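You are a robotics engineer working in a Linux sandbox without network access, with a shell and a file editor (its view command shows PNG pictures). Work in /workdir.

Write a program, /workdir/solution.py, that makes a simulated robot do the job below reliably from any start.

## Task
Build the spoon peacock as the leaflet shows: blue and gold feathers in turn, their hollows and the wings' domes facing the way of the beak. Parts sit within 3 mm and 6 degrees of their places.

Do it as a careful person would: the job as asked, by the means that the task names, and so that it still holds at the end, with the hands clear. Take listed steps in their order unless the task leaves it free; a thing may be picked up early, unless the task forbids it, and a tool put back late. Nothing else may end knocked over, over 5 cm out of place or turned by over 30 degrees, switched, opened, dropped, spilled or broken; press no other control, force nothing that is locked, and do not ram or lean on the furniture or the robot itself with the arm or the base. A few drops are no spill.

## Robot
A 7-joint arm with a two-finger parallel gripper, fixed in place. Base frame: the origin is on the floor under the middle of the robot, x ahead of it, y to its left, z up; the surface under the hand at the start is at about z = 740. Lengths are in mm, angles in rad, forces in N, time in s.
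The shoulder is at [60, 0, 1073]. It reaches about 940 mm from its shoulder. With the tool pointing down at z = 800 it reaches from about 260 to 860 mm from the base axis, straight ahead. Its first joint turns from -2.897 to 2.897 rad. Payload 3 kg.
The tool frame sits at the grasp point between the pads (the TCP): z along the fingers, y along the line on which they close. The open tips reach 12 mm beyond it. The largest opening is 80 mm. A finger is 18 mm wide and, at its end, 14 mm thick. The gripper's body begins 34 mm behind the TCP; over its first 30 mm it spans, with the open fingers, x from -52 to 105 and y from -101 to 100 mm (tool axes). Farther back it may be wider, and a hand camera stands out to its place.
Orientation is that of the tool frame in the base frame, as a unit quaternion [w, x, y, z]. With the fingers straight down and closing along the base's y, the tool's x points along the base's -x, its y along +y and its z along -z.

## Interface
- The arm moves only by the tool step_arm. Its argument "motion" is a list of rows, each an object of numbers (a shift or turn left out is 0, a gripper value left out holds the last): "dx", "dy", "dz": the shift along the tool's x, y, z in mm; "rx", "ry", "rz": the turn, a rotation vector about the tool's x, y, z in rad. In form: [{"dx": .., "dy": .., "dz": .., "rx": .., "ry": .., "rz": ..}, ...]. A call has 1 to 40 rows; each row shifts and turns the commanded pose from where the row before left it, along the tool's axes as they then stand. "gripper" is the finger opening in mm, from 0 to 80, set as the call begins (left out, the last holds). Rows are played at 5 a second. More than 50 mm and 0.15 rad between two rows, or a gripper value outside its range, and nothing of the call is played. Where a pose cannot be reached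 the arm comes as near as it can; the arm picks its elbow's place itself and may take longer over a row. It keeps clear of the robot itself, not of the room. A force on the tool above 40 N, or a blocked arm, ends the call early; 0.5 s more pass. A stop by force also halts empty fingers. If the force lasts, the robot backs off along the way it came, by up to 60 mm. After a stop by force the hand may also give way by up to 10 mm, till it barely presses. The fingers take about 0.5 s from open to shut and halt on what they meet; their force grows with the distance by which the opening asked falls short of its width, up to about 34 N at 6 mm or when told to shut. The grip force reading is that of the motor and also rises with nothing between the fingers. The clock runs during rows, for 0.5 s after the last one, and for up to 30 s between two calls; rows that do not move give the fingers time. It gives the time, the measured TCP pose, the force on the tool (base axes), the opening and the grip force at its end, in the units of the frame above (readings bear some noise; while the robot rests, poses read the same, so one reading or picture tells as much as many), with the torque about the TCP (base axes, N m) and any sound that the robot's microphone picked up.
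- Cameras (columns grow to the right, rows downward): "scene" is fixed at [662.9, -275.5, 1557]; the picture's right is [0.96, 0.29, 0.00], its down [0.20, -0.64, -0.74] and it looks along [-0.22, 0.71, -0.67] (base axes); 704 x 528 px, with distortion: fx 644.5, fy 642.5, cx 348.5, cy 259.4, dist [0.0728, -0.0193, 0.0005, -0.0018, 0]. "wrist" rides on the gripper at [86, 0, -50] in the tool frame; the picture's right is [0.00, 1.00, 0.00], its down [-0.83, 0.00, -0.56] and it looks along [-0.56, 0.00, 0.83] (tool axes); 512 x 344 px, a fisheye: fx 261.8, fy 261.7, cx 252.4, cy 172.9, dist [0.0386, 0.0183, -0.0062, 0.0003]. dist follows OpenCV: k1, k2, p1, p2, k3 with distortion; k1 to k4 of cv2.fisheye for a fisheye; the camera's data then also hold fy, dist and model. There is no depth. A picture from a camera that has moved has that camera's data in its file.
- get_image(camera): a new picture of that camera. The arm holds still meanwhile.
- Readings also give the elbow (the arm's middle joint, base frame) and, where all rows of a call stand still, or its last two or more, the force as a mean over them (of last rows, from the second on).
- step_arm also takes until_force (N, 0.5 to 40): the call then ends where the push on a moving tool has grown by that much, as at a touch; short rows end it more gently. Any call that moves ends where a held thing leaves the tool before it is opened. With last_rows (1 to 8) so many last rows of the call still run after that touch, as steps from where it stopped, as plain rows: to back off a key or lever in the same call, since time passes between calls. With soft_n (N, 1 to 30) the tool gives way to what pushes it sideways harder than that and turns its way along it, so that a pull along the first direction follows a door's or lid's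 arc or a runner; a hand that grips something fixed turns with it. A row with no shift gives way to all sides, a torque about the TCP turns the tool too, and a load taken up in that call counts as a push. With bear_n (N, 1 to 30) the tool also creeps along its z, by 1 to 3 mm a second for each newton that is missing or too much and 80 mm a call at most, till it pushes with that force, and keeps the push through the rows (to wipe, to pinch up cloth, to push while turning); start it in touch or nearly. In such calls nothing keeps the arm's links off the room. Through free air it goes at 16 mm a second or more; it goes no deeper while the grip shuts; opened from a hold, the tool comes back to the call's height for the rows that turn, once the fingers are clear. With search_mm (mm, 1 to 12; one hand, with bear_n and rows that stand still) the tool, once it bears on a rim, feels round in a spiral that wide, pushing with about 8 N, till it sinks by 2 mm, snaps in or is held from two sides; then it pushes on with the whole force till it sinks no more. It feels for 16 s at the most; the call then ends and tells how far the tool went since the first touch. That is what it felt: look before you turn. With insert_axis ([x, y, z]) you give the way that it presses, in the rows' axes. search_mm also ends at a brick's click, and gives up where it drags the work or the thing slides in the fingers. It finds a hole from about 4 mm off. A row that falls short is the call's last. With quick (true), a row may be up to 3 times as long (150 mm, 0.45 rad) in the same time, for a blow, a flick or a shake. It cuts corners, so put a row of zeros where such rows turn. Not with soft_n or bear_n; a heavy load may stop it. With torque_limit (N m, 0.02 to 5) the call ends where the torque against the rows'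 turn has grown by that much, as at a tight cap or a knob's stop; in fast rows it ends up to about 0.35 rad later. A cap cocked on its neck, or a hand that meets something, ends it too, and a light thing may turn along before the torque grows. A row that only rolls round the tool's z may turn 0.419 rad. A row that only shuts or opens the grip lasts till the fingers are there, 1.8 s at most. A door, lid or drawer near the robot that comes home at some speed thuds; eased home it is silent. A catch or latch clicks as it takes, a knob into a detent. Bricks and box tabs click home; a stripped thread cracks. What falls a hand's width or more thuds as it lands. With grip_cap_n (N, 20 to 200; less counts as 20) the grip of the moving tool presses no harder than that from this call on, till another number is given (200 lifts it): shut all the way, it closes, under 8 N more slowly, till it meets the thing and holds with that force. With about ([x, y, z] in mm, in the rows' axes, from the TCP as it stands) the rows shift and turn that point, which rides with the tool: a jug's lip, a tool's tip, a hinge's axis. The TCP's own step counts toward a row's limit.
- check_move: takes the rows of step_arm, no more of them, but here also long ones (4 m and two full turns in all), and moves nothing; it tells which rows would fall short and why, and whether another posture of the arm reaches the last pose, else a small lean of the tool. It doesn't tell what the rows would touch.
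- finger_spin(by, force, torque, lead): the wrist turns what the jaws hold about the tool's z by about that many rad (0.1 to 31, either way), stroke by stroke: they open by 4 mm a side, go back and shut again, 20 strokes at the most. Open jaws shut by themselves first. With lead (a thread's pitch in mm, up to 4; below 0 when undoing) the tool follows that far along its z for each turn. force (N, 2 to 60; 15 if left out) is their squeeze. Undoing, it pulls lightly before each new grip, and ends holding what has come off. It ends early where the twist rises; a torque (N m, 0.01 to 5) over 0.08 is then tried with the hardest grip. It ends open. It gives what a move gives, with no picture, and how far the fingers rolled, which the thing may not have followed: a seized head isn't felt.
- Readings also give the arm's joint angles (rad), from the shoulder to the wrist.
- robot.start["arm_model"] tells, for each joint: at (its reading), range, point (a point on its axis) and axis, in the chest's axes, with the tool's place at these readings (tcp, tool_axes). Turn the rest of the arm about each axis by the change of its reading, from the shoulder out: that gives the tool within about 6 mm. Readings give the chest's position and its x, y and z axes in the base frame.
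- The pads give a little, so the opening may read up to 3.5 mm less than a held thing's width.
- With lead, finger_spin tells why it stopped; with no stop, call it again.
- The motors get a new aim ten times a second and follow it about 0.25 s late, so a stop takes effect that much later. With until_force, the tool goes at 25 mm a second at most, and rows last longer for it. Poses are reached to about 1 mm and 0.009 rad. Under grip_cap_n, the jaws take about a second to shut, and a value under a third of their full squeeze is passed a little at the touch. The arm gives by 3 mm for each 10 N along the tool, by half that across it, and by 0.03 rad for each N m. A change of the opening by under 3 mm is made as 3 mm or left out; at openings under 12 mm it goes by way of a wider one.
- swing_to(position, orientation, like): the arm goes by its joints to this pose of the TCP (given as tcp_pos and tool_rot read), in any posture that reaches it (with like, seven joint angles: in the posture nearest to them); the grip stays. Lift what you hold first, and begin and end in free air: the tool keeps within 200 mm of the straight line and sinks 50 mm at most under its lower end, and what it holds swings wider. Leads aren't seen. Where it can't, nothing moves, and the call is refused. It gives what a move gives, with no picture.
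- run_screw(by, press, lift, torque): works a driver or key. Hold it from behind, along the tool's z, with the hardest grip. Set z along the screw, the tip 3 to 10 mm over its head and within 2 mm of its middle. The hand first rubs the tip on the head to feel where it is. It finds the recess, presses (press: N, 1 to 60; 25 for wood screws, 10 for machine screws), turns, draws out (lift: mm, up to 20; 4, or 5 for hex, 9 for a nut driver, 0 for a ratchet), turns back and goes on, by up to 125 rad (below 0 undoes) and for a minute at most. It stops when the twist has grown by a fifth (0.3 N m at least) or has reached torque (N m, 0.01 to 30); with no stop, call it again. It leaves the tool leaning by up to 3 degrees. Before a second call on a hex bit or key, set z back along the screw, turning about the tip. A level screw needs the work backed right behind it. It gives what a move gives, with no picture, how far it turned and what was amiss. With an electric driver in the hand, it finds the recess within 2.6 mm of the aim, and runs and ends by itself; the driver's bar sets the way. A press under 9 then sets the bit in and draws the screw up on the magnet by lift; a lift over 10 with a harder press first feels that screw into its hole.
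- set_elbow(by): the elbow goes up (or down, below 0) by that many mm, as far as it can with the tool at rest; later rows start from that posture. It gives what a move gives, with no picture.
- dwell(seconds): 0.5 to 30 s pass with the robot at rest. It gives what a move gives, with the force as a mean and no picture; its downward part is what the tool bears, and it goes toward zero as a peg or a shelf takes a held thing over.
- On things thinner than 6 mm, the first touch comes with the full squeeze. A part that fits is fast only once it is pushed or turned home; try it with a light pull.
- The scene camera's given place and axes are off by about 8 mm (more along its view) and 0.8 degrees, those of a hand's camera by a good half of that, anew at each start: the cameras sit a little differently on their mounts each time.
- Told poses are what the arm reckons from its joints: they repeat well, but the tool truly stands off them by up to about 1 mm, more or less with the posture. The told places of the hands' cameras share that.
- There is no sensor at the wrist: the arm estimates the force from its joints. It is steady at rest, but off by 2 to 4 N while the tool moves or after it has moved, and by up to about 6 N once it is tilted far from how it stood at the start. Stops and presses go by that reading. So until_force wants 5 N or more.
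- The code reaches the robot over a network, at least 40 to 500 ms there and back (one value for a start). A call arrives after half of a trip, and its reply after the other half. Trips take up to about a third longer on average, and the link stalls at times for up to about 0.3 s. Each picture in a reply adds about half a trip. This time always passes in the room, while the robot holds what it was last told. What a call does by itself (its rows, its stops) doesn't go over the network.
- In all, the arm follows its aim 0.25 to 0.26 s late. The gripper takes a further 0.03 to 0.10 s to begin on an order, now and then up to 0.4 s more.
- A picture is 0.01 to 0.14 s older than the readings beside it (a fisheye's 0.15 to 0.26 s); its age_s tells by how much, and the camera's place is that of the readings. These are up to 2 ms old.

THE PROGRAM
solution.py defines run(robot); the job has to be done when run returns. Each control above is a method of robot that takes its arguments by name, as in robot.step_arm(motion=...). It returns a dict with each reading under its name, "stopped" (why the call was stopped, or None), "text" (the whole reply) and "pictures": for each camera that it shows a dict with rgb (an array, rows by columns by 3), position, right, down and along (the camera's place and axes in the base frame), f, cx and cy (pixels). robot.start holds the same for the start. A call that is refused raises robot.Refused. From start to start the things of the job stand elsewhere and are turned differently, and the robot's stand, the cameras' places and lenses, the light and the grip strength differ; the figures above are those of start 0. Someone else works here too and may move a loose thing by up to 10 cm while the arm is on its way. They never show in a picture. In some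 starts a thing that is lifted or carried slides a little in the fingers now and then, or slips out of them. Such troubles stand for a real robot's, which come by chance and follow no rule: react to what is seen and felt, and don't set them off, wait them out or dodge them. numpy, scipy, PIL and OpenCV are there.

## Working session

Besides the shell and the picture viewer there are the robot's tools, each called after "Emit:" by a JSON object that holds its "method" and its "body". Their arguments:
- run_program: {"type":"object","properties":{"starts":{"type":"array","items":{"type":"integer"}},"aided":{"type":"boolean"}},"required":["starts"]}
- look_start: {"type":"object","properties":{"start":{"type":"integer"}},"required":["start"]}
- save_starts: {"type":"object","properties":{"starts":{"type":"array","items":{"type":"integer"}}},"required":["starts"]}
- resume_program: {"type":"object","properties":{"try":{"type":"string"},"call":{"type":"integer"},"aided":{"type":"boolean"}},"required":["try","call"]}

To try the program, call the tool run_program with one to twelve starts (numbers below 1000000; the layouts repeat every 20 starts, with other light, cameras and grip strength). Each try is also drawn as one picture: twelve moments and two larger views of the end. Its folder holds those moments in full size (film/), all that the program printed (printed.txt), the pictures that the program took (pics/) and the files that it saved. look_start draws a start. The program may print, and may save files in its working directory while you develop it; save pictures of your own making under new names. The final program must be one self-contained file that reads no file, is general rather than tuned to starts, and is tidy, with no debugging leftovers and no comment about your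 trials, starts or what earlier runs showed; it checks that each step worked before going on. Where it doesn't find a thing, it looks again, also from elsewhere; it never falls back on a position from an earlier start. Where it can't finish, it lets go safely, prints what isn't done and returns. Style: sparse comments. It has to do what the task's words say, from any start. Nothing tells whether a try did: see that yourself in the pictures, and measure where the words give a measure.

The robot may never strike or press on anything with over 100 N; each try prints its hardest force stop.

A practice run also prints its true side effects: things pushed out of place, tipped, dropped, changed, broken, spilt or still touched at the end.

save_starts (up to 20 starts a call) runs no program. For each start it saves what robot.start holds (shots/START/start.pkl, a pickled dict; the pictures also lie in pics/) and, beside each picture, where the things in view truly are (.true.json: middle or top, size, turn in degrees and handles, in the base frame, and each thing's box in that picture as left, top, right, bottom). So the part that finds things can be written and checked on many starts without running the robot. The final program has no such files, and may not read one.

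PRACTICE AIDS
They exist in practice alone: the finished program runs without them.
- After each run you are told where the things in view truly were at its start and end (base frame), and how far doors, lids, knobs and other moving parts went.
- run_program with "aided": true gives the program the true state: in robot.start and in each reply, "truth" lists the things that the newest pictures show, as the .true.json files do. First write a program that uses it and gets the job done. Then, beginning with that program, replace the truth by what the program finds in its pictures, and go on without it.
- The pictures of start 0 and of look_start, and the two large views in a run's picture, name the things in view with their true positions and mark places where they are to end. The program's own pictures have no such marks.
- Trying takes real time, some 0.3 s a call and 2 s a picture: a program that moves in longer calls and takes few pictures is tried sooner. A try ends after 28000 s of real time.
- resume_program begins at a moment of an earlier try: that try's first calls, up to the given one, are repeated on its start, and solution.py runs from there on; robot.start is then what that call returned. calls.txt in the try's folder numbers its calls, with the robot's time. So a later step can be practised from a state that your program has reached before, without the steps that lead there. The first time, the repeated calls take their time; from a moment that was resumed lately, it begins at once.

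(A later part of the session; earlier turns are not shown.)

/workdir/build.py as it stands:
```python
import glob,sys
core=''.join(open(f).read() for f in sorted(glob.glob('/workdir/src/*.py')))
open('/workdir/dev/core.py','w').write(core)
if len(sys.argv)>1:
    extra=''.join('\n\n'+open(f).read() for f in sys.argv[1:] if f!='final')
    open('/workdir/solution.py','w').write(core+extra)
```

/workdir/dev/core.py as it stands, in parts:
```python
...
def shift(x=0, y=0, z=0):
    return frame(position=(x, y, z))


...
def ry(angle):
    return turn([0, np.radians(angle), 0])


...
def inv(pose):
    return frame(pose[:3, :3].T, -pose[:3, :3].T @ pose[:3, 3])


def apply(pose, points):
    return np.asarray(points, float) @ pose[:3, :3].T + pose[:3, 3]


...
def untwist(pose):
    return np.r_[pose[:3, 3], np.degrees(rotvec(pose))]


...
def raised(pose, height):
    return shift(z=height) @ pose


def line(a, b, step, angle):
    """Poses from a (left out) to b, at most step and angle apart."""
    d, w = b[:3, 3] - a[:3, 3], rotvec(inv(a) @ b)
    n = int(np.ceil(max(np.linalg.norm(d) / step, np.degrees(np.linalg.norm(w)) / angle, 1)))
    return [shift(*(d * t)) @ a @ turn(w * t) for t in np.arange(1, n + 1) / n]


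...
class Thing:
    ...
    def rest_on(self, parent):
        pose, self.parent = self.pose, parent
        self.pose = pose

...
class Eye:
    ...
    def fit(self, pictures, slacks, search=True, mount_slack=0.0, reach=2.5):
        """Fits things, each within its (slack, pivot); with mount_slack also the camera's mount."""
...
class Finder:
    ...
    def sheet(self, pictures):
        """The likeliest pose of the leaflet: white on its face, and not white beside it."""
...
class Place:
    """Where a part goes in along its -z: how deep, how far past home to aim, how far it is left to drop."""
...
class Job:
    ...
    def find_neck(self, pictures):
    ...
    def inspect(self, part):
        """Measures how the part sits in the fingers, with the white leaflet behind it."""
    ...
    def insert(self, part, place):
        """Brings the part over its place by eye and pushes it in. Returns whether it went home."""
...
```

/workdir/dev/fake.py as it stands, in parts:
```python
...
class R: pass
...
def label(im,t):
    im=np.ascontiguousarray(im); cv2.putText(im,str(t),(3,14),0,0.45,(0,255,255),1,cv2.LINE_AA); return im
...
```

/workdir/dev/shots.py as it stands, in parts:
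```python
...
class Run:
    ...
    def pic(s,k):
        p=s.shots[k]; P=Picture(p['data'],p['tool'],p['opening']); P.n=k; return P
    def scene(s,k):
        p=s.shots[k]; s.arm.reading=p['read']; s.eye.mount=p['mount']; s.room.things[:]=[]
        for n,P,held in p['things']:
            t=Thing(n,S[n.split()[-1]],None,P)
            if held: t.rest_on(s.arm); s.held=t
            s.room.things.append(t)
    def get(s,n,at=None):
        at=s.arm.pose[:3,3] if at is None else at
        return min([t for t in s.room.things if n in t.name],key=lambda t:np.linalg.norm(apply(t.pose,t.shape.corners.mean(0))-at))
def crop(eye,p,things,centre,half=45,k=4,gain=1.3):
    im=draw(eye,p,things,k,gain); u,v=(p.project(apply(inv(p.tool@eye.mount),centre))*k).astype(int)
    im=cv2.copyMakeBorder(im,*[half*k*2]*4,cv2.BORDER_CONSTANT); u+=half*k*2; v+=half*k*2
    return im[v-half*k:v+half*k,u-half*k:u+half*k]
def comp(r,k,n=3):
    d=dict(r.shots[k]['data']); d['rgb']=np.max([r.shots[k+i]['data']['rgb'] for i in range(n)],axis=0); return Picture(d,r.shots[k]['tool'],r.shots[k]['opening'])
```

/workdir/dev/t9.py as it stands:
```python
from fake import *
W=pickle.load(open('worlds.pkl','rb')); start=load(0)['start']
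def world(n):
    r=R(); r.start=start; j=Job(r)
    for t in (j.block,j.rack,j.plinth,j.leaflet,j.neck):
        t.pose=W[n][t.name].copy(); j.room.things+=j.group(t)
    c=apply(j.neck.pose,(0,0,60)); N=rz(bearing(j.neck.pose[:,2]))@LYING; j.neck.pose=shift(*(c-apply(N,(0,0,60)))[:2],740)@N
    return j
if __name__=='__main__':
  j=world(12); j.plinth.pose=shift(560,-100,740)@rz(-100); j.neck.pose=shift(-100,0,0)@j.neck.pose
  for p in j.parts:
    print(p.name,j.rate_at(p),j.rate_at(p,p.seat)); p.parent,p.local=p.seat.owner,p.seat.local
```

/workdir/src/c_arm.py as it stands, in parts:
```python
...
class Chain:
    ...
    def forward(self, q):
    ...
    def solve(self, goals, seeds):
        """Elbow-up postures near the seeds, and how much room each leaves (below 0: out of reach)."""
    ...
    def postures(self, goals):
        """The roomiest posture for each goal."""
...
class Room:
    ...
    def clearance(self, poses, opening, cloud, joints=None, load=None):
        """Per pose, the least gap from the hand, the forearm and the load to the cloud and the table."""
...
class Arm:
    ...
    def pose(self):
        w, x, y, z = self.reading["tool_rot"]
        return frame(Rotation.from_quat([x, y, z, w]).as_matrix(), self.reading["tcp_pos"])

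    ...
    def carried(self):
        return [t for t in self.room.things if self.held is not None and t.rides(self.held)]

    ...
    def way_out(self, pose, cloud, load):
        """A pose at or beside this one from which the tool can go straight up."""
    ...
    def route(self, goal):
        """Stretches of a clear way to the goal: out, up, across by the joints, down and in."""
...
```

```bash
cd /workdir && cat > dev/t20.py <<'E'
from shots import *
import sys
for d in sorted(glob.glob('/workdir/runs/'+sys.argv[1]+'*')):
    r=Run(d.split('/')[-1]); last={}
    print(d.split('/')[-1],len(r.shots))
    for k,s in enumerate(r.shots):
        for x in s['truth']:
            if x['name'] in ('peacock plinth','peacock neck','peacock body','crest') :
                c=np.array(x['centre'])
                if x['name'] in last and np.linalg.norm(c-last[x['name']][0])>12 and not any(h for _,_,h in s['things']): print('  ',k,s['read']['time'],x['name'],last[x['name']],c,x['yaw'])
                last[x['name']]=c,k
E
python dev/t20.py 021 2>&1 | cut -c1-150; python - <<E
import sys; sys.path.insert(0,'/workdir/dev')
from shots import *
r=Run('021_start45'); print(r.shots[20]['truth'][:3]); print({x['name'] for s in r.shots for x in s['truth']})
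E
```

```text
021_start31 202
021_start40 19
021_start41 19
021_start42 82
021_start43 25
   23 139.5 peacock neck (array([699., 308., 747.]), 22) [499. 582. 747.] -96.0
021_start44 19
021_start45 78
021_start46 15
021_start47 75
   19 100.3 peacock plinth (array([604., 356., 780.]), 18) [584. 356. 780.] -67.0
021_start48 75
021_start49 25
021_start50 15
[{'name': 'peacock plinth', 'centre': [583.0, -131.0, 780.0], 'size': [140.0, 110.0, 80.0], 'yaw': -110.0, 'tilt': 0, 'foot_top_z': [740.0, 820.0]}, {'name': 'tail fan', 'centre': [587.0, -429.0, 803.0], 'size': [97.0, 15.0, 82.0], 'yaw': -69.0, 'tilt': 0, 'foot_top_z': [762.0, 844.0]}, {'name': 'blue feather', 'centre': [517.0, 216.0, 812.0], 'size': [28.0, 7.0, 136.0], 'yaw': -65.0, 'tilt': 3, 'foot_top_z': [744.0, 880.0]}]
{'peacock neck', 'blue feather', 'wing', 'crest', 'tail fan', 'peacock plinth', 'gold feather', 'peacock body', 'leg tube'}
```

```bash
cd /workdir && for s in 45 47; do echo == $s; grep -n "take\|open \|inspect\|fit \['c'\]\|!" runs/021_start$s/log.txt | tail -32 | cut -c1-190; done
```

```text
== 45
7:  65.3 c35 take plinth 
11:  76.1 c43    open 30.0 err [-0.1  0.  -0.1  0.   0.1 -0. ] q [-0.2  0.5 -0.1  2.2  0.1  0.5 -1.1] F [2.6 0.4 0.4]
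18:  96.0 c52 take fan 
22: 107.9 c60    open 7.6 err [ 0.6  0.  -0.5 -0.  -0.1 -0. ] q [-0.8  0.7  0.1  1.7 -0.1  0.8 -2.5] F [2.5 0.7 0.8]
24: 110.7 c62 inspect fan
25: 121.1 c68    fit ['c'] fan 0.75 [-0.2 -0.4  0.2  0.1  0.1 -0. ]
26: 121.1 c68    fit ['c'] fan 0.75 [-0.4 -0.4  0.4  0.1  0.5  0. ]
27: 121.1 c68    truth [-24.5 119.5 162.9] off [ 0.   1.1 -1. ] tilt 31 vs 30.7 open 7.6 vs grip [ 0.5  0.4 -0.7  0.1 -0.3  0. ]
36: 137.9 c82 inspect fan
37: 146.6 c88    fit ['c'] fan 0.75 [-0. -0.  0.  0.  0.  0.]
38: 146.6 c88    fit ['c'] fan 0.75 [-0.  -0.   0.1  0.   0.   0. ]
39: 146.6 c88    truth [-24.3 119.2 161.4] off [ 0.5  1.1 -1.5] tilt 31 vs 30.7 open 7.6 vs grip [ 0.5  0.5 -0.7  0.1 -0.3 -0. ]
55: 177.4 c109 take gold feather 
59: 188.2 c116    open 6.1 err [-0.3  0.  -0.6  0.   0.1 -0. ] q [0.1 0.1 0.  2.6 0.  0.4 1.3] F [1.9 0.  1. ]
61: 190.2 c118 inspect gold feather
62: 197.1 c124    fit ['c'] gold feather 0.80 [ 0.6  0.3 -0.2 -0.1 -0.3 -0.3]
63: 197.1 c124    fit ['c'] gold feather 0.81 [ 1.1  0.4 -0.9 -0.1 -0.1  0.2]
64: 197.1 c124    truth [-23.3 107.2 196. ] off [-1.  -0.9 -0. ] tilt 31 vs 30.8 open 6.1 vs grip [-0.3  0.5 -0.5  0.1 -0.2  0.3]
80: 221.1 c141 take gold feather 
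84: 233.0 c148    open 6.1 err [ 0.1  0.  -0.6 -0.  -0.1  0. ] q [ 0.   0.1  0.3  2.7 -0.   0.4 -1.7] F [1.1 0.6 0.3]
86: 235.0 c150 inspect gold feather
87: 247.6 c157    fit ['c'] gold feather 0.64 [-0.3 -3.7  0.3 -2.   0.1  0.4]
88: 247.6 c157    fit ['c'] gold feather 0.72 [ 3.3 -4.2 -5.6 -2.3  0.4  0.1]
89: 247.6 c157    truth [-26.9 139.  202.8] off [-3.9  1.2 -7. ] tilt 15 vs 16.6 open 5.0 vs grip [ 4.3 -0.3  5.2 -2.3 -0.5 -0. ]
102: 265.8 c174 inspect gold feather
103: 271.7 c180    fit ['c'] gold feather 0.71 [ 0.5 -1.6 -0.1 -0.8 -0.1 -0.1]
104: 271.7 c180    fit ['c'] gold feather 0.73 [ 0.7 -1.6 -4.4 -0.7 -2.  -0.4]
105: 271.7 c180    truth [-22.  142.8 209.5] off [-3.2  2.  -6.7] tilt 14 vs 16.4 open 5.0 vs grip [ 4.5 -0.3  5.4 -3.1 -0.4  0.1]
118: 286.9 c194 inspect gold feather
119: 292.8 c200    fit ['c'] gold feather 0.72 [ 1.6 -0.1  0.1 -0.1 -0.6 -0.1]
120: 292.8 c200    fit ['c'] gold feather 0.73 [ 0.7 -0.  -2.3  0.  -1.2 -0.4]
121: 292.8 c200    truth [-21.6 144.1 209.5] off [-4.5  1.5 -6.9] tilt 14 vs 16.0 open 5.0 vs grip [ 4.8 -0.3  5.3 -3.2  0.3  0.2]
== 47
7:  70.0 c35 take plinth 
11:  85.7 c43    open 30.0 err [-0.4  0.  -0.4  0.  -0.1  0. ] q [ 0.2  0.7  0.4  1.9 -0.4  0.7 -2.6] F [ 2.5 -0.3  1.2]
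18: 103.7 c52 take fan 
22: 119.1 c62    open 7.5 err [-0.2  0.  -0.6 -0.   0.  -0. ] q [ 0.5  1.3 -0.2  0.8 -0.7  0.7 -1.7] F [ 2.9  3.5 -1.4]
24: 122.0 c64 inspect fan
25: 131.2 c70    fit ['c'] fan 0.83 [-0.3 -0.2 -0.1  0.1  0.2  0. ]
26: 131.2 c70    fit ['c'] fan 0.85 [-0.9 -0.2  0.1  0.   1.8  0.1]
27: 131.2 c70    truth [-214.   126.5  148.2] off [1.3 0.2 0.3] tilt 60 vs 60.4 open 7.5 vs grip [-0.4  0.3 -0.6  0.1 -0.2  0. ]
43: 164.5 c91 take gold feather 
47: 178.5 c100    open 6.3 err [-0.2  0.   0.1  0.  -0.1 -0. ] q [ 0.7  0.6  0.3  1.9 -0.2  0.7 -1.4] F [ 3.   0.6 -2. ]
49: 180.7 c102 inspect gold feather
50: 191.1 c108    fit ['c'] gold feather 0.79 [-0.2  0.3 -0.2  0.3  0.1  0.6]
51: 191.1 c108    fit ['c'] gold feather 0.79 [-0.5  0.3 -0.9  0.3 -0.2  0.3]
52: 191.1 c108    truth [-209.7  134.4  198.9] off [0.9 0.1 0.1] tilt 31 vs 30.6 open 6.3 vs grip [-0.3  0.3  0.3  0.3 -0.2 -0.6]
68: 217.2 c125 take gold feather 
72: 229.1 c132    open 6.3 err [ 0.3  0.  -0.2 -0.   0.1  0. ] q [ 0.7  0.6  0.4  1.8 -0.3  0.7 -1.3] F [ 1.5 -2.6 -0.1]
74: 231.4 c134 inspect gold feather
75: 241.6 c140    fit ['c'] gold feather 0.79 [-0.3  0.3 -0.4  0.3  0.1  0.7]
76: 241.6 c140    fit ['c'] gold feather 0.79 [-0.7  0.2 -1.2  0.2 -0.2  0.3]
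77: 241.6 c140    truth [-211.   136.5  198.6] off [ 0.4 -0.3 -0.7] tilt 31 vs 30.5 open 6.3 vs grip [ 0.2  0.3  0.1  0.3  0.  -0.7]
93: 270.3 c161 take gold feather 
97: 283.0 c168    open 6.3 err [ 0.3 -0.  -0.2  0.  -0.1 -0. ] q [ 0.7  0.6  0.4  1.8 -0.4  0.7 -1.2] F [ 1.5 -1.8 -0.1]
99: 285.1 c170 inspect gold feather
100: 295.2 c176    fit ['c'] gold feather 0.71 [ 0.6 -1.8 -0.4 -1.  -0.1  0.1]
101: 295.2 c176    fit ['c'] gold feather 0.74 [ 0.2 -1.9 -6.2 -1.  -0.1  0.2]
102: 295.2 c176    truth [-212.4  139.1  193. ] off [-1.2  0.3 -6.8] tilt 30 vs 30.5 open 5.7 vs grip [ 0.8 -0.2  0.3 -1.  -0.1 -0.1]
115: 314.1 c190 inspect gold feather
116: 323.4 c196    fit ['c'] gold feather 0.72 [ 0.7 -2.8  0.1 -1.6 -0.3  0.1]
117: 323.4 c196    fit ['c'] gold feather 0.74 [ 6.5 -3.  -5.  -1.5 -3.6 -0.3]
118: 323.4 c196    truth [-217.8  132.7  190.8] off [ 1.9  0.1 -6.5] tilt 27 vs 30.5 open 5.7 vs grip [ 1.  -0.7  0.3 -2.6  0.2 -0.2]
```

```bash
cd /workdir && cat > dev/t21.py <<'E'
from shots import *
ims=[]
def find(r):
    # composites: three successive pictures with a held part
    out=[]
    for k in range(len(r.shots)-2):
        a,b,c=r.shots[k:k+3]
        if any(h for _,_,h in a['things']) and abs(np.linalg.norm((b['tool']-a['tool'])[:3,3])-22.6)<2 and abs(np.linalg.norm((c['tool']-a['tool'])[:3,3])-38.3)<2.5: out.append(k)
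    return out
if __name__=='__main__':
  for n in ('021_start45','021_start47'):
    r=Run(n); ks=find(r); print(ks)
    for k in ks[-4:-2]:
        r.scene(k+2); P=comp(r,k); P.tool=r.arm.pose; t=r.held; r.room.things[:]=[t]; start=t.local; res=[]
        for s in (0,3,6,9,12,15,18):
            t.local=start@shift(z=-s)
            sc=r.eye.fit([P],{t:((0.6,0.8,1.2,2,0.8,0.7),inv(t.local))})[0]
            print(k,s,round(sc,3),untwist(inv(start)@t.local)); res.append((sc,t.local))
        t.local=max(res,key=lambda x:x[0])[1]
        ims.append(label(crop(r.eye,P,[t],apply(t.pose,(0,0,75)),90,4,1.),k))
  sheet(ims,2,'/workdir/v/a.png')
E
python dev/t21.py
```

```text
[24, 30, 42, 54, 62, 70]
42 0 0.818 [ 0.8   0.38 -0.37 -0.11 -0.3   0.11]
42 3 0.795 [ 1.03  0.34 -0.8  -0.12 -0.31 -0.09]
42 6 0.646 [-1.3   0.41 -6.48 -0.1   0.43  0.17]
42 9 0.628 [-0.66  0.4  -7.28 -0.09  0.29  0.2 ]
42 12 0.63 [ -0.77   0.41 -11.18  -0.03   0.3   -0.33]
42 15 0.633 [ -0.34   0.42 -14.68  -0.     0.13  -0.48]
42 18 0.623 [  0.02   0.43 -16.28   0.01   0.07  -0.46]
54 0 0.687 [ 0.97 -3.99 -0.73 -2.37 -0.36  0.06]
54 3 0.696 [ 0.79 -4.14 -4.45 -2.37 -0.22  0.15]
54 6 0.736 [ 1.83 -4.31 -8.79 -2.35 -0.55  0.27]
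54 9 0.758 [  0.76  -4.31 -10.89  -2.23  -0.34  -0.17]
54 12 0.765 [  0.6   -4.32 -11.21  -2.23  -0.38  -0.18]
54 15 0.699 [ -0.28  -4.41 -13.18  -2.27  -0.01  -0.  ]
54 18 0.685 [ -2.35  -4.58 -17.81  -2.27   0.93   0.13]
[24, 36, 48, 60, 68]
36 0 0.787 [-0.23  0.28 -0.31  0.27  0.04  0.6 ]
36 3 0.803 [-0.58  0.31 -0.93  0.24 -0.02  0.06]
36 6 0.687 [-1.99  0.31 -5.1   0.18  0.91 -0.4 ]
36 9 0.634 [ 0.21  0.35 -6.64  0.22 -0.15 -0.22]
36 12 0.609 [  0.6    0.39 -11.93   0.29  -0.19   0.37]
36 15 0.591 [  0.51   0.41 -14.54   0.3   -0.19   0.35]
36 18 0.559 [  0.74   0.45 -18.09   0.32  -0.26   0.36]
48 0 0.789 [-0.35  0.25 -0.49  0.26  0.11  0.63]
48 3 0.782 [-0.62  0.24 -0.95  0.24  0.07  0.48]
48 6 0.684 [-1.39  0.29 -5.46  0.17  0.63 -0.32]
48 9 0.621 [ 0.86  0.34 -9.    0.22 -0.29 -0.06]
48 12 0.617 [  0.94   0.37 -14.16   0.3   -0.24   0.63]
48 15 0.618 [  0.83   0.38 -14.78   0.28  -0.28   0.37]
48 18 0.593 [  0.54   0.35 -18.55   0.23  -0.17   0.17]
```

View /workdir/v/a.png

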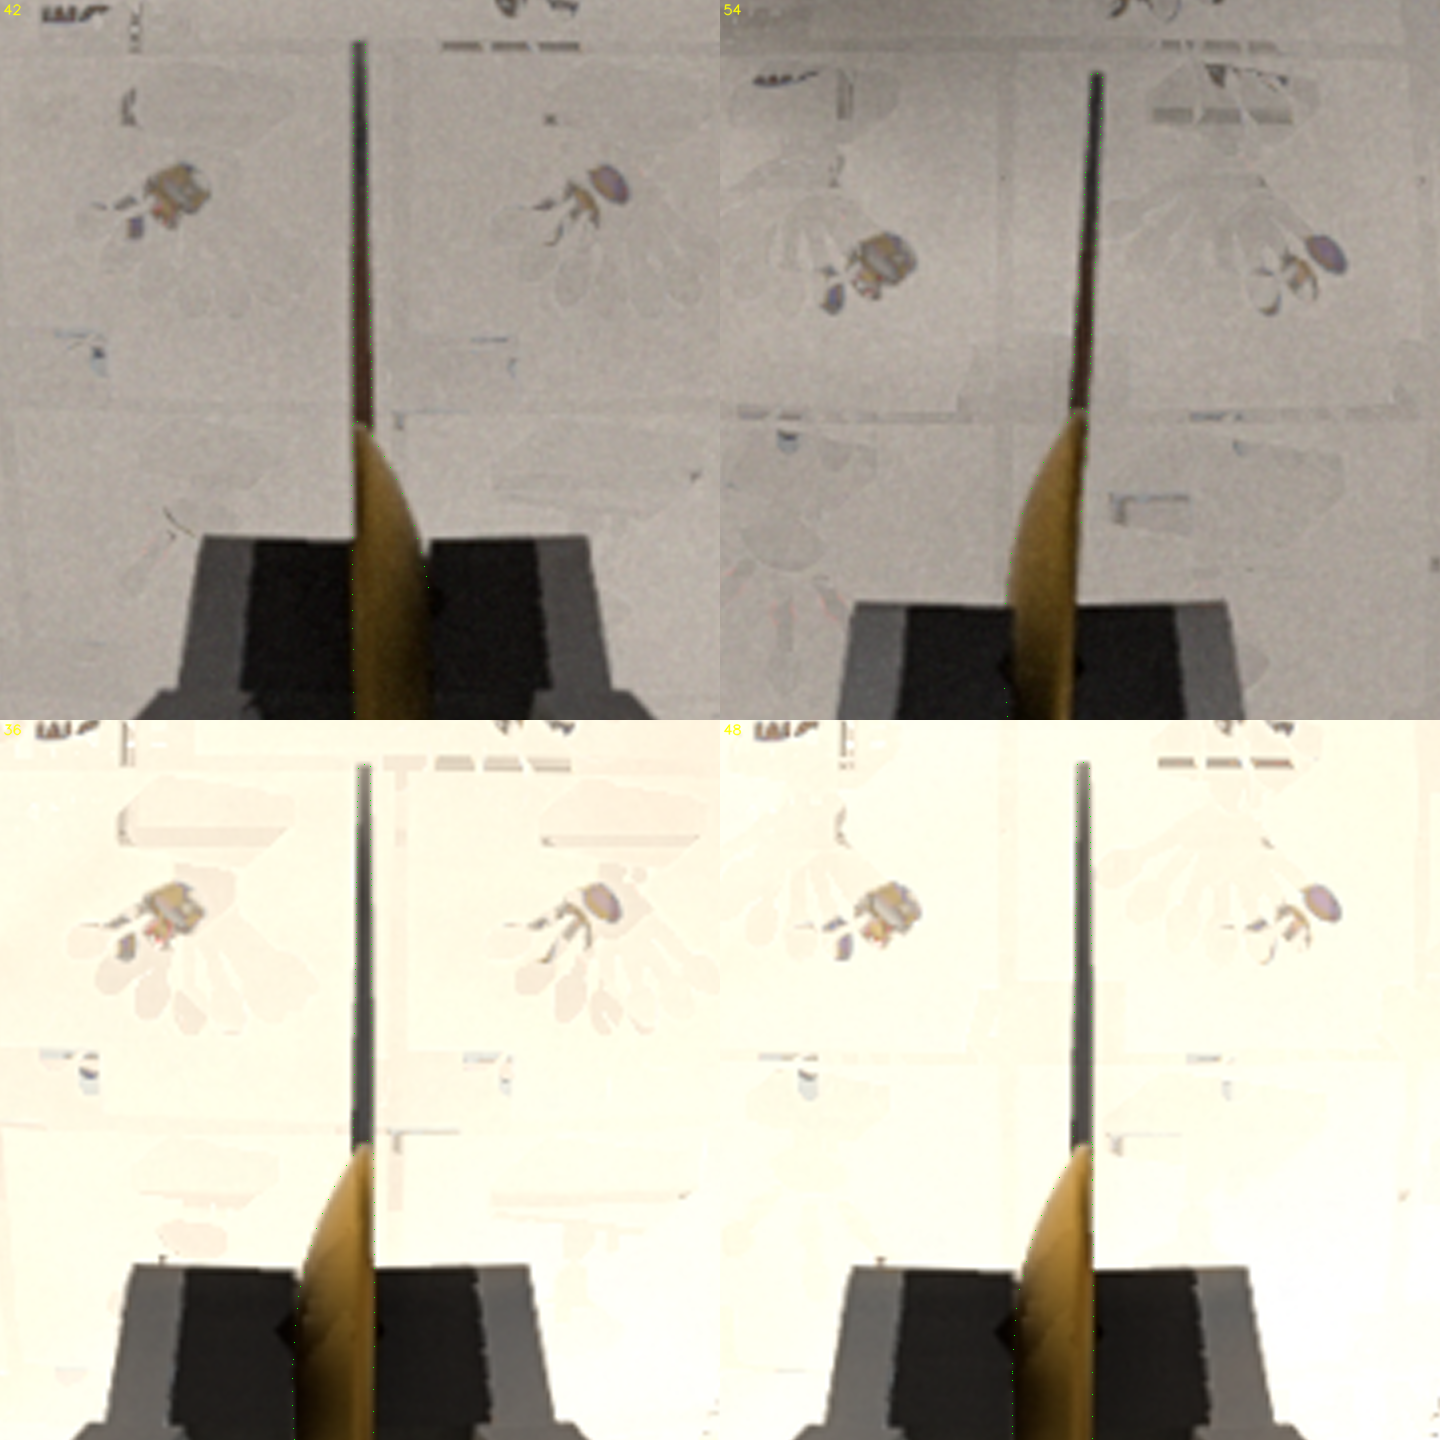

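```bash
cd /workdir
for s in 42 48 50 41 44; do echo == $s; grep -B6 -A30 Traceback runs/021_start$s/log.txt | grep -v "^ *[~^]\|in g$\|in guarded\|try: \|say(name" | cut -c1-200 | head -24; done; cat dev/t10.py dev/t10.sh dev/lay.py
```

```text
== 42
 404.8 c223    fit [79] rack 0.85 [-0.   0.2 -0.1 -0.  -0.   0.1] blue feather 0.65 [-0.   0.3 -0.1  0.3  0.2 -1.1]
 407.4 c225    fit [79, 80] rack 0.85 [-0.  -0.2 -0.1 -0.  -0.   0. ] blue feather 0.62 [-0.   0.4 -0.2  0.3  0.1 -0.8]
 411.5 c227    creep [-0.8 -1.1 -1.2] [-0.1 -0.1  0. ]
 413.2 c228    open 6.3 err [-0.2  0.   0.1  0.  -0.2  0. ] q [ 0.2  0.5  0.2  2.1  0.3  0.4 -1.2] F [ 3.8 -0.8  2.4]
 415.6 c230    fit [81] rack 0.85 [-0.  -0.1  0.2 -0.  -0.   0. ]
 415.6 c230 inspect blue feather
 415.6 c230 Traceback (most recent call last):
  File "solution.py", line 1321, in build
    self.move(part, *self.plan(part))
  File "solution.py", line 1404, in move2
  File "solution.py", line 1293, in move
    self.inspect(part)
  File "solution.py", line 1234, in inspect
    arm.travel(pose)
  File "solution.py", line 475, in travel
    for stretch in self.route(goal):
  File "solution.py", line 470, in route
    raise Trouble("no clear way")
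<run_path>.Trouble: no clear way

== 48
 390.3 c201    fit [71] rack 0.86 [ 0.1  0.   0.   0.   0.  -0. ]
 390.3 c201 inspect blue feather
 403.6 c207    fit ['c'] blue feather 0.69 [-0.   0.2 -0.1  0.2  0.  -0.4]
 403.6 c207    fit ['c'] blue feather 0.71 [-0.2  0.2 -0.6  0.2 -0.1 -0.5]
 403.6 c207    truth [-126.4  132.7  205.6] off [ 0.4 -0.1  0.9] tilt 31 vs 30.4 open 6.3 vs grip [-0.1  0.2 -0.3  0.1 -0.1  0.5]
 403.6 c207 insert blue feather 
 403.6 c207 Traceback (most recent call last):
  File "solution.py", line 1321, in build
    self.move(part, *self.plan(part))
  File "solution.py", line 1404, in move2
  File "solution.py", line 1294, in move
    if self.insert(part, place):
  File "solution.py", line 1264, in insert
    move(over(place.depth + gap))
  File "solution.py", line 475, in travel
    for stretch in self.route(goal):
  File "solution.py", line 470, in route
    raise Trouble("no clear way")
<run_path>.Trouble: no clear way

== 50
   0.0 c0 survey
  22.2 c15 calibrate
  52.8 c31 find_neck 
  52.8 c31 Traceback (most recent call last):
  File "solution.py", line 1313, in build
    self.find_neck(pictures)
  File "solution.py", line 1022, in find_neck
    close = self.look_at(apply(neck.pose, (0, 0, 60)), 170, ((0, -30), (45, -10)))
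  File "solution.py", line 958, in look_at
    self.arm.travel(pose)
  File "solution.py", line 475, in travel
    for stretch in self.route(goal):
  File "solution.py", line 470, in route
    raise Trouble("no clear way")
<run_path>.Trouble: no clear way

== 41
  70.6 c40    fit [17, 18] plinth 0.65 [ 0.  -0.   0.1 -0.   0.  -0. ]
  74.6 c43    creep [-1.1  0.1 -0.5] [-1.2 -0.2 -0.6] [-0.2  0.5 -0.4]
  76.0 c44    open 30.0 err [-0.3  0.  -0.5 -0.   0.  -0. ] q [-0.2  0.4 -0.   2.3  0.   0.4  0.9] F [ 1.1 -0.6  1.2]
  77.4 c46    ! None ['out of reach, approached as far as the arm can: row 16 (row 16: joint 7 at its end (1 is at the shoulder); short by 1.0 mm and 0.052 rad)'] F [-0.2, 0.0, -5.5] open 30.0
  85.8 c49    [570.7 -95.4 739.4  -0.   -0.  -91.5]
  85.8 c49 study plinth
  85.8 c49 Traceback (most recent call last):
  File "solution.py", line 1316, in build
    self.study(self.plinth)
  File "solution.py", line 1210, in study
    pictures = self.look_at(middle, 185, ((-40, 0), (40, 10)))
  File "solution.py", line 958, in look_at
    self.arm.travel(pose)
  File "solution.py", line 475, in travel
    for stretch in self.route(goal):
  File "solution.py", line 470, in route
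    raise Trouble("no clear way")
<run_path>.Trouble: no clear way

== 44
  83.7 c40    fit [17, 18] plinth 0.70 [ 0.   0.  -0.   0.   0.   0.1]
  87.2 c42    creep [ 0.8  0.7 -1.3] [-0.4  0.4 -0.7]
  88.6 c43    open 30.0 err [-0.4  0.  -0.6  0.   0.1 -0. ] q [ 1.4  0.7 -0.4  1.8  0.4  0.7  2. ] F [1.7 1.6 0.8]
  90.1 c45    ! None ['out of reach, approached as far as the arm can: row 6 (row 6: joint 7 at its end (1 is at the shoulder); short by 2.0 mm and 0.14 rad)'] F [1.0, 1.0, -8.7] open 30.0
  96.4 c48    [420.2 546.3 739.3   0.    0.  -45.6]
  96.4 c48 study plinth
  96.4 c48 Traceback (most recent call last):
  File "solution.py", line 1316, in build
    self.study(self.plinth)
  File "solution.py", line 1210, in study
    pictures = self.look_at(middle, 185, ((-40, 0), (40, 10)))
  File "solution.py", line 958, in look_at
    self.arm.travel(pose)
  File "solution.py", line 475, in travel
    for stretch in self.route(goal):
  File "solution.py", line 470, in route
    raise Trouble("no clear way")
<run_path>.Trouble: no clear way

from t9 import *
import collections
for n in (range(20) if len(sys.argv)<2 else map(int,sys.argv[1:])):
    j=world(n); t0=time.time(); row=f'{n:2d} '; j.order_feathers()
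    try:
        p0=j.plinth.pose; plan=j.plinth_plan()
        if plan: j.plinth.pose=plan[1][-1]
        P=j.plinth.pose; row+=f'mv{np.linalg.norm((P-p0)[:2,3]):3.0f} r{np.hypot(*P[:2,3]):.0f} {(bearing(P[:,1])-bearing(P[:,3])+180)%360-180:3.0f} {time.time()-t0:.0f}s|'
        def move(p,g,pl):
            global row
            k=p.grips.index(g); v=min(j.rate_at(p)[k],j.rate_at(p,pl)[k])
            if v<.35 or p.kind=='neck': row+=f' {p.kind[:2]}{k}:{v*10:.0f}'+('' if pl is p.seat else f'>{pl.owner.name[0] if pl.depth else pl.owner.name[0].upper() if pl.owner else "T"}')
            p.parent,p.local,p.place=pl.owner,pl.local,(pl if pl.depth else None)
        if j.foresee(j.neck)[0].max()<.15: move(j.neck,*j.parking(j.neck))
        for p in j.parts:
            while p.place is not p.seat: move(p,*j.plan(p))
    except Trouble as e: row+=' !! '+str(e)
    print(row,dict(collections.Counter(j.why)),f'{time.time()-t0:.0f}s',flush=True)
cd /workdir; python build.py; cd dev; (timeout 550 python t10.py 0 1 2 3 4 5 6 7 8 9 >a.txt & timeout 550 python t10.py 10 11 12 13 14 15 16 17 18 19 > b.txt; wait); cat a.txt b.txt
import sys; sys.path.insert(0,'/workdir/dev')
from core import *
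import pickle,glob
def load(n):
    return pickle.load(open(glob.glob(f'/workdir/runs/01[45]_start{n}/survey.pkl')[0],'rb'))
ALL=list(range(10))+list(range(30,40))
def truths(d):
    out={}
    for s in d['shots']+[dict(truth=d['start']['truth'])]:
        for t in s['truth']:
            out.setdefault(t['name'],{})[tuple(t['centre'])]=t
    return {k:list(v.values()) for k,v in out.items()}
if __name__=='__main__':
  for n in ALL:
    d=load(n); T=truths(d); row=f'{n:2d}'
    for k in ('peacock plinth','parts block','feather block','leaflet','peacock neck'):
        if k in T:
            t=T[k][0]; c=t['centre']; az=bearing(c)
            row+=f" | {k.split()[-1][:4]} r{np.hypot(c[0],c[1]):4.0f} az{az:4.0f} rel{(t['yaw']+90-az+180)%360-180:5.0f}"
        else: row+=' | --'
    print(row)
```

```bash
cd /workdir && cat dev/t9.py; cat >> dev/shots.py <<'E'
def restore(r,k):
    """Job with the things as they were believed to be at picture k."""
    rb=R(); rb.start=r.start; j=Job(rb); p=r.shots[k]; j.arm.reading=p['read']; j.arm.aim=j.arm.pose; j.eye.mount=p['mount']; j.eye.doubt=0
    pool=[j.block,j.rack,j.plinth,j.leaflet]+list(j.parts)
    for n,P,held in p['things']:
        t=next(t for t in pool if t.name==n); pool.remove(t); t.parent=None; t.local=P; j.room.things.append(t)
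        if held: t.rest_on(j.arm); j.arm.held=t
    for t in j.parts:
        if t.parent is None and t.place is not None and t in j.room.things:
            for pl in [q.seat for q in j.parts if q.kind==t.kind]+j.slots+[t.place]:
                if np.linalg.norm((pl.pose-t.pose)[:3,3])<5 and pl.pose[:3,0]@t.pose[:3,0]>0: t.place=pl; t.rest_on(pl.owner); t.rest=t.local; break
    return j
E
cat > dev/t22.py <<'E'
from shots import *
class Stop(Exception): pass
def why(j,goal):
    self=j.arm
    cloud, load = self.room.cloud(self.carried()), self.load()
    ends = [self.way_out(pose, cloud, load) for pose in (self.aim, goal)]
    gaps = self.room.clearance(ends, self.opening, cloud, load=load)
    q_goal, room = self.chain.postures([goal])
    print('q now',np.array(self.reading['joint angles']),'goal',q_goal,room,'gaps',gaps,[e[:3,3] for e in ends])
    seeds,rm = self.chain.solve(np.array(ends), np.array([self.reading["joint angles"], q_goal[0]])); print(rm)
    for height in min(pose[2, 3] for pose in ends) + np.array([0, 30, 60, 100, 140, 190, 240, 300, 370]):
        tops = np.array([raised(pose, max(0, height - pose[2, 3])) for pose in ends])
        q, room = self.chain.solve(tops, seeds)
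        n = int(np.abs(q[1] - q[0]).max() / 0.04) + 2
        poses, _, joints = self.chain.forward(np.linspace(q[0], q[1], n))
        across = self.room.clearance(poses, self.opening, cloud, joints, load)
        print(round(height),room,n,across.argmin(),across.min().round(1),[self.room.clearance(line(pose, top, 10, 5), self.opening, cloud, load=load).min().round(1) for pose, top in zip(ends, tops)])
def trial(n,f):
    r=Run(n); j=restore(r,len(r.shots)-1)
    def travel(goal):
        try: j.arm.route(goal); print('ok')
        except Trouble: why(j,goal)
        raise Stop
    j.arm.travel=travel
    try: f(j,r)
    except Stop: pass
trial('021_start42',lambda j,r:j.inspect(j.arm.held))
def f(j,r):
    p=j.arm.held
    for ang in (-54,54):
        try: j.insert(p,Place(j.parts[0],ry(ang)@shift(z=34),20))
        except Stop: pass
trial('021_start48',f)
def f(j,r):
    j.room.things[:]=[t for t in j.room.things]; pics=[r.pic(k) for k in range(7)]; j.find_neck(pics)
trial('021_start50',f)
E
python build.py; python dev/t22.py
```

```text
from fake import *
W=pickle.load(open('worlds.pkl','rb')); start=load(0)['start']
def world(n):
    r=R(); r.start=start; j=Job(r)
    for t in (j.block,j.rack,j.plinth,j.leaflet,j.neck):
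        t.pose=W[n][t.name].copy(); j.room.things+=j.group(t)
    c=apply(j.neck.pose,(0,0,60)); N=rz(bearing(j.neck.pose[:,2]))@LYING; j.neck.pose=shift(*(c-apply(N,(0,0,60)))[:2],740)@N
    return j
if __name__=='__main__':
  j=world(12); j.plinth.pose=shift(560,-100,740)@rz(-100); j.neck.pose=shift(-100,0,0)@j.neck.pose
  for p in j.parts:
    print(p.name,j.rate_at(p),j.rate_at(p,p.seat)); p.parent,p.local=p.seat.owner,p.seat.local
q now [ 0.21  0.42  0.17  2.09  0.28  0.48 -1.2 ] goal [[-0.01  0.39 -0.    1.87  0.    0.61 -0.01]] [1.17] gaps [12.56 26.39] [array([628.83, 225.26, 921.04]), array([746.66,  -7.91, 977.  ])]
[0.93 1.17]
921 [0.93 1.17] 33 5 0.0 [np.float64(12.6), np.float64(26.4)]
951 [0.94 1.17] 32 6 0.0 [np.float64(5.3), np.float64(26.4)]
981 [0.96 1.17] 31 6 4.3 [np.float64(4.8), np.float64(28.0)]
1021 [0.99 1.21] 30 6 13.4 [np.float64(4.8), np.float64(29.7)]
1061 [1.04 1.25] 30 7 22.6 [np.float64(4.8), np.float64(30.0)]
1111 [1.12 1.21] 29 7 57.3 [np.float64(4.8), np.float64(30.1)]
1161 [1.21 1.11] 28 0 60.0 [np.float64(4.8), np.float64(30.1)]
1221 [1.18 0.95] 27 0 60.0 [np.float64(4.8), np.float64(30.2)]
1291 [0.95 0.69] 27 0 60.0 [np.float64(4.8), np.float64(30.2)]
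ok
q now [ 0.67  0.7   0.2   1.35 -0.18  0.84  0.12] goal [[ 0.27  1.05  0.    0.85  0.61  1.56 -2.13]] [0.35] gaps [60.   26.89] [array([596.5, 571.2, 985.5]), array([710.35, 291.73, 923.36])]
[0.85 0.66]
923 [0.85 0.66] 58 23 0.0 [np.float64(60.0), np.float64(26.9)]
953 [0.85 0.65] 57 35 0.0 [np.float64(60.0), np.float64(25.0)]
983 [0.85 0.62] 56 36 0.0 [np.float64(60.0), np.float64(24.3)]
1023 [0.81 0.57] 55 41 0.4 [np.float64(60.0), np.float64(24.2)]
1063 [0.75 0.48] 54 39 11.7 [np.float64(60.0), np.float64(24.2)]
1113 [0.64 0.32] 52 28 23.0 [np.float64(60.0), np.float64(24.2)]
1163 [ 0.46 -1.  ] 48 0 60.0 [np.float64(60.0), np.float64(24.2)]
1223 [-1. -1.] 48 0 60.0 [np.float64(60.0), np.float64(24.2)]
1293 [-1. -1.] 47 0 60.0 [np.float64(60.0), np.float64(24.2)]
q now [-1.23  0.2   2.13  2.79 -0.56  0.33  0.51] goal [[ 0.28  0.92 -0.    1.24  0.    1.24  0.01]] [0.74] gaps [60. 60.] [array([274.8, 344.1, 898.1]), array([730.47, 192.02, 830.6 ])]
[0.35 0.74]
831 [0.35 0.74] 42 26 -47.0 [np.float64(60.0), np.float64(60.0)]
861 [0.35 0.74] 42 25 -35.6 [np.float64(60.0), np.float64(60.0)]
891 [0.35 0.74] 42 24 -25.4 [np.float64(60.0), np.float64(60.0)]
931 [0.36 0.71] 45 25 -17.6 [np.float64(60.0), np.float64(60.0)]
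971 [0.38 0.66] 48 17 0.0 [np.float64(60.0), np.float64(60.0)]
1021 [0.43 0.57] 51 21 0.0 [np.float64(60.0), np.float64(60.0)]
1071 [0.44 0.42] 54 30 0.0 [np.float64(60.0), np.float64(60.0)]
1131 [ 0.47 -1.  ] 57 31 51.0 [np.float64(60.0), np.float64(60.0)]
1201 [ 0.53 -1.  ] 59 0 60.0 [np.float64(60.0), np.float64(60.0)]
```

```bash
cd /workdir && cat > dev/t19.py <<'E'
from shots import *
r=Run('021_start31'); ims=[]
for k,k2 in ((179,182),(191,194)):
    r.scene(k2); P=comp(r,k); P.tool=r.arm.pose; t=r.held; r.room.things[:]=[t]
    ims.append(label(crop(r.eye,P,[t],apply(t.pose,(0,-5,68)),105,3,1.),k))
for k,k2 in ((177,177),(178,178),(186,188),(187,188),(198,200),(199,200),(195,196)):
    r.scene(k2); P=r.pic(k); t=r.get('neck')
    ims.append(label(crop(r.eye,P,[t],apply(t.pose,(0,-5,55)),105,3,1.3),k))
sheet(ims,3,'/workdir/v/a.png')
E
python dev/t19.py
```

```text
(no output)
```

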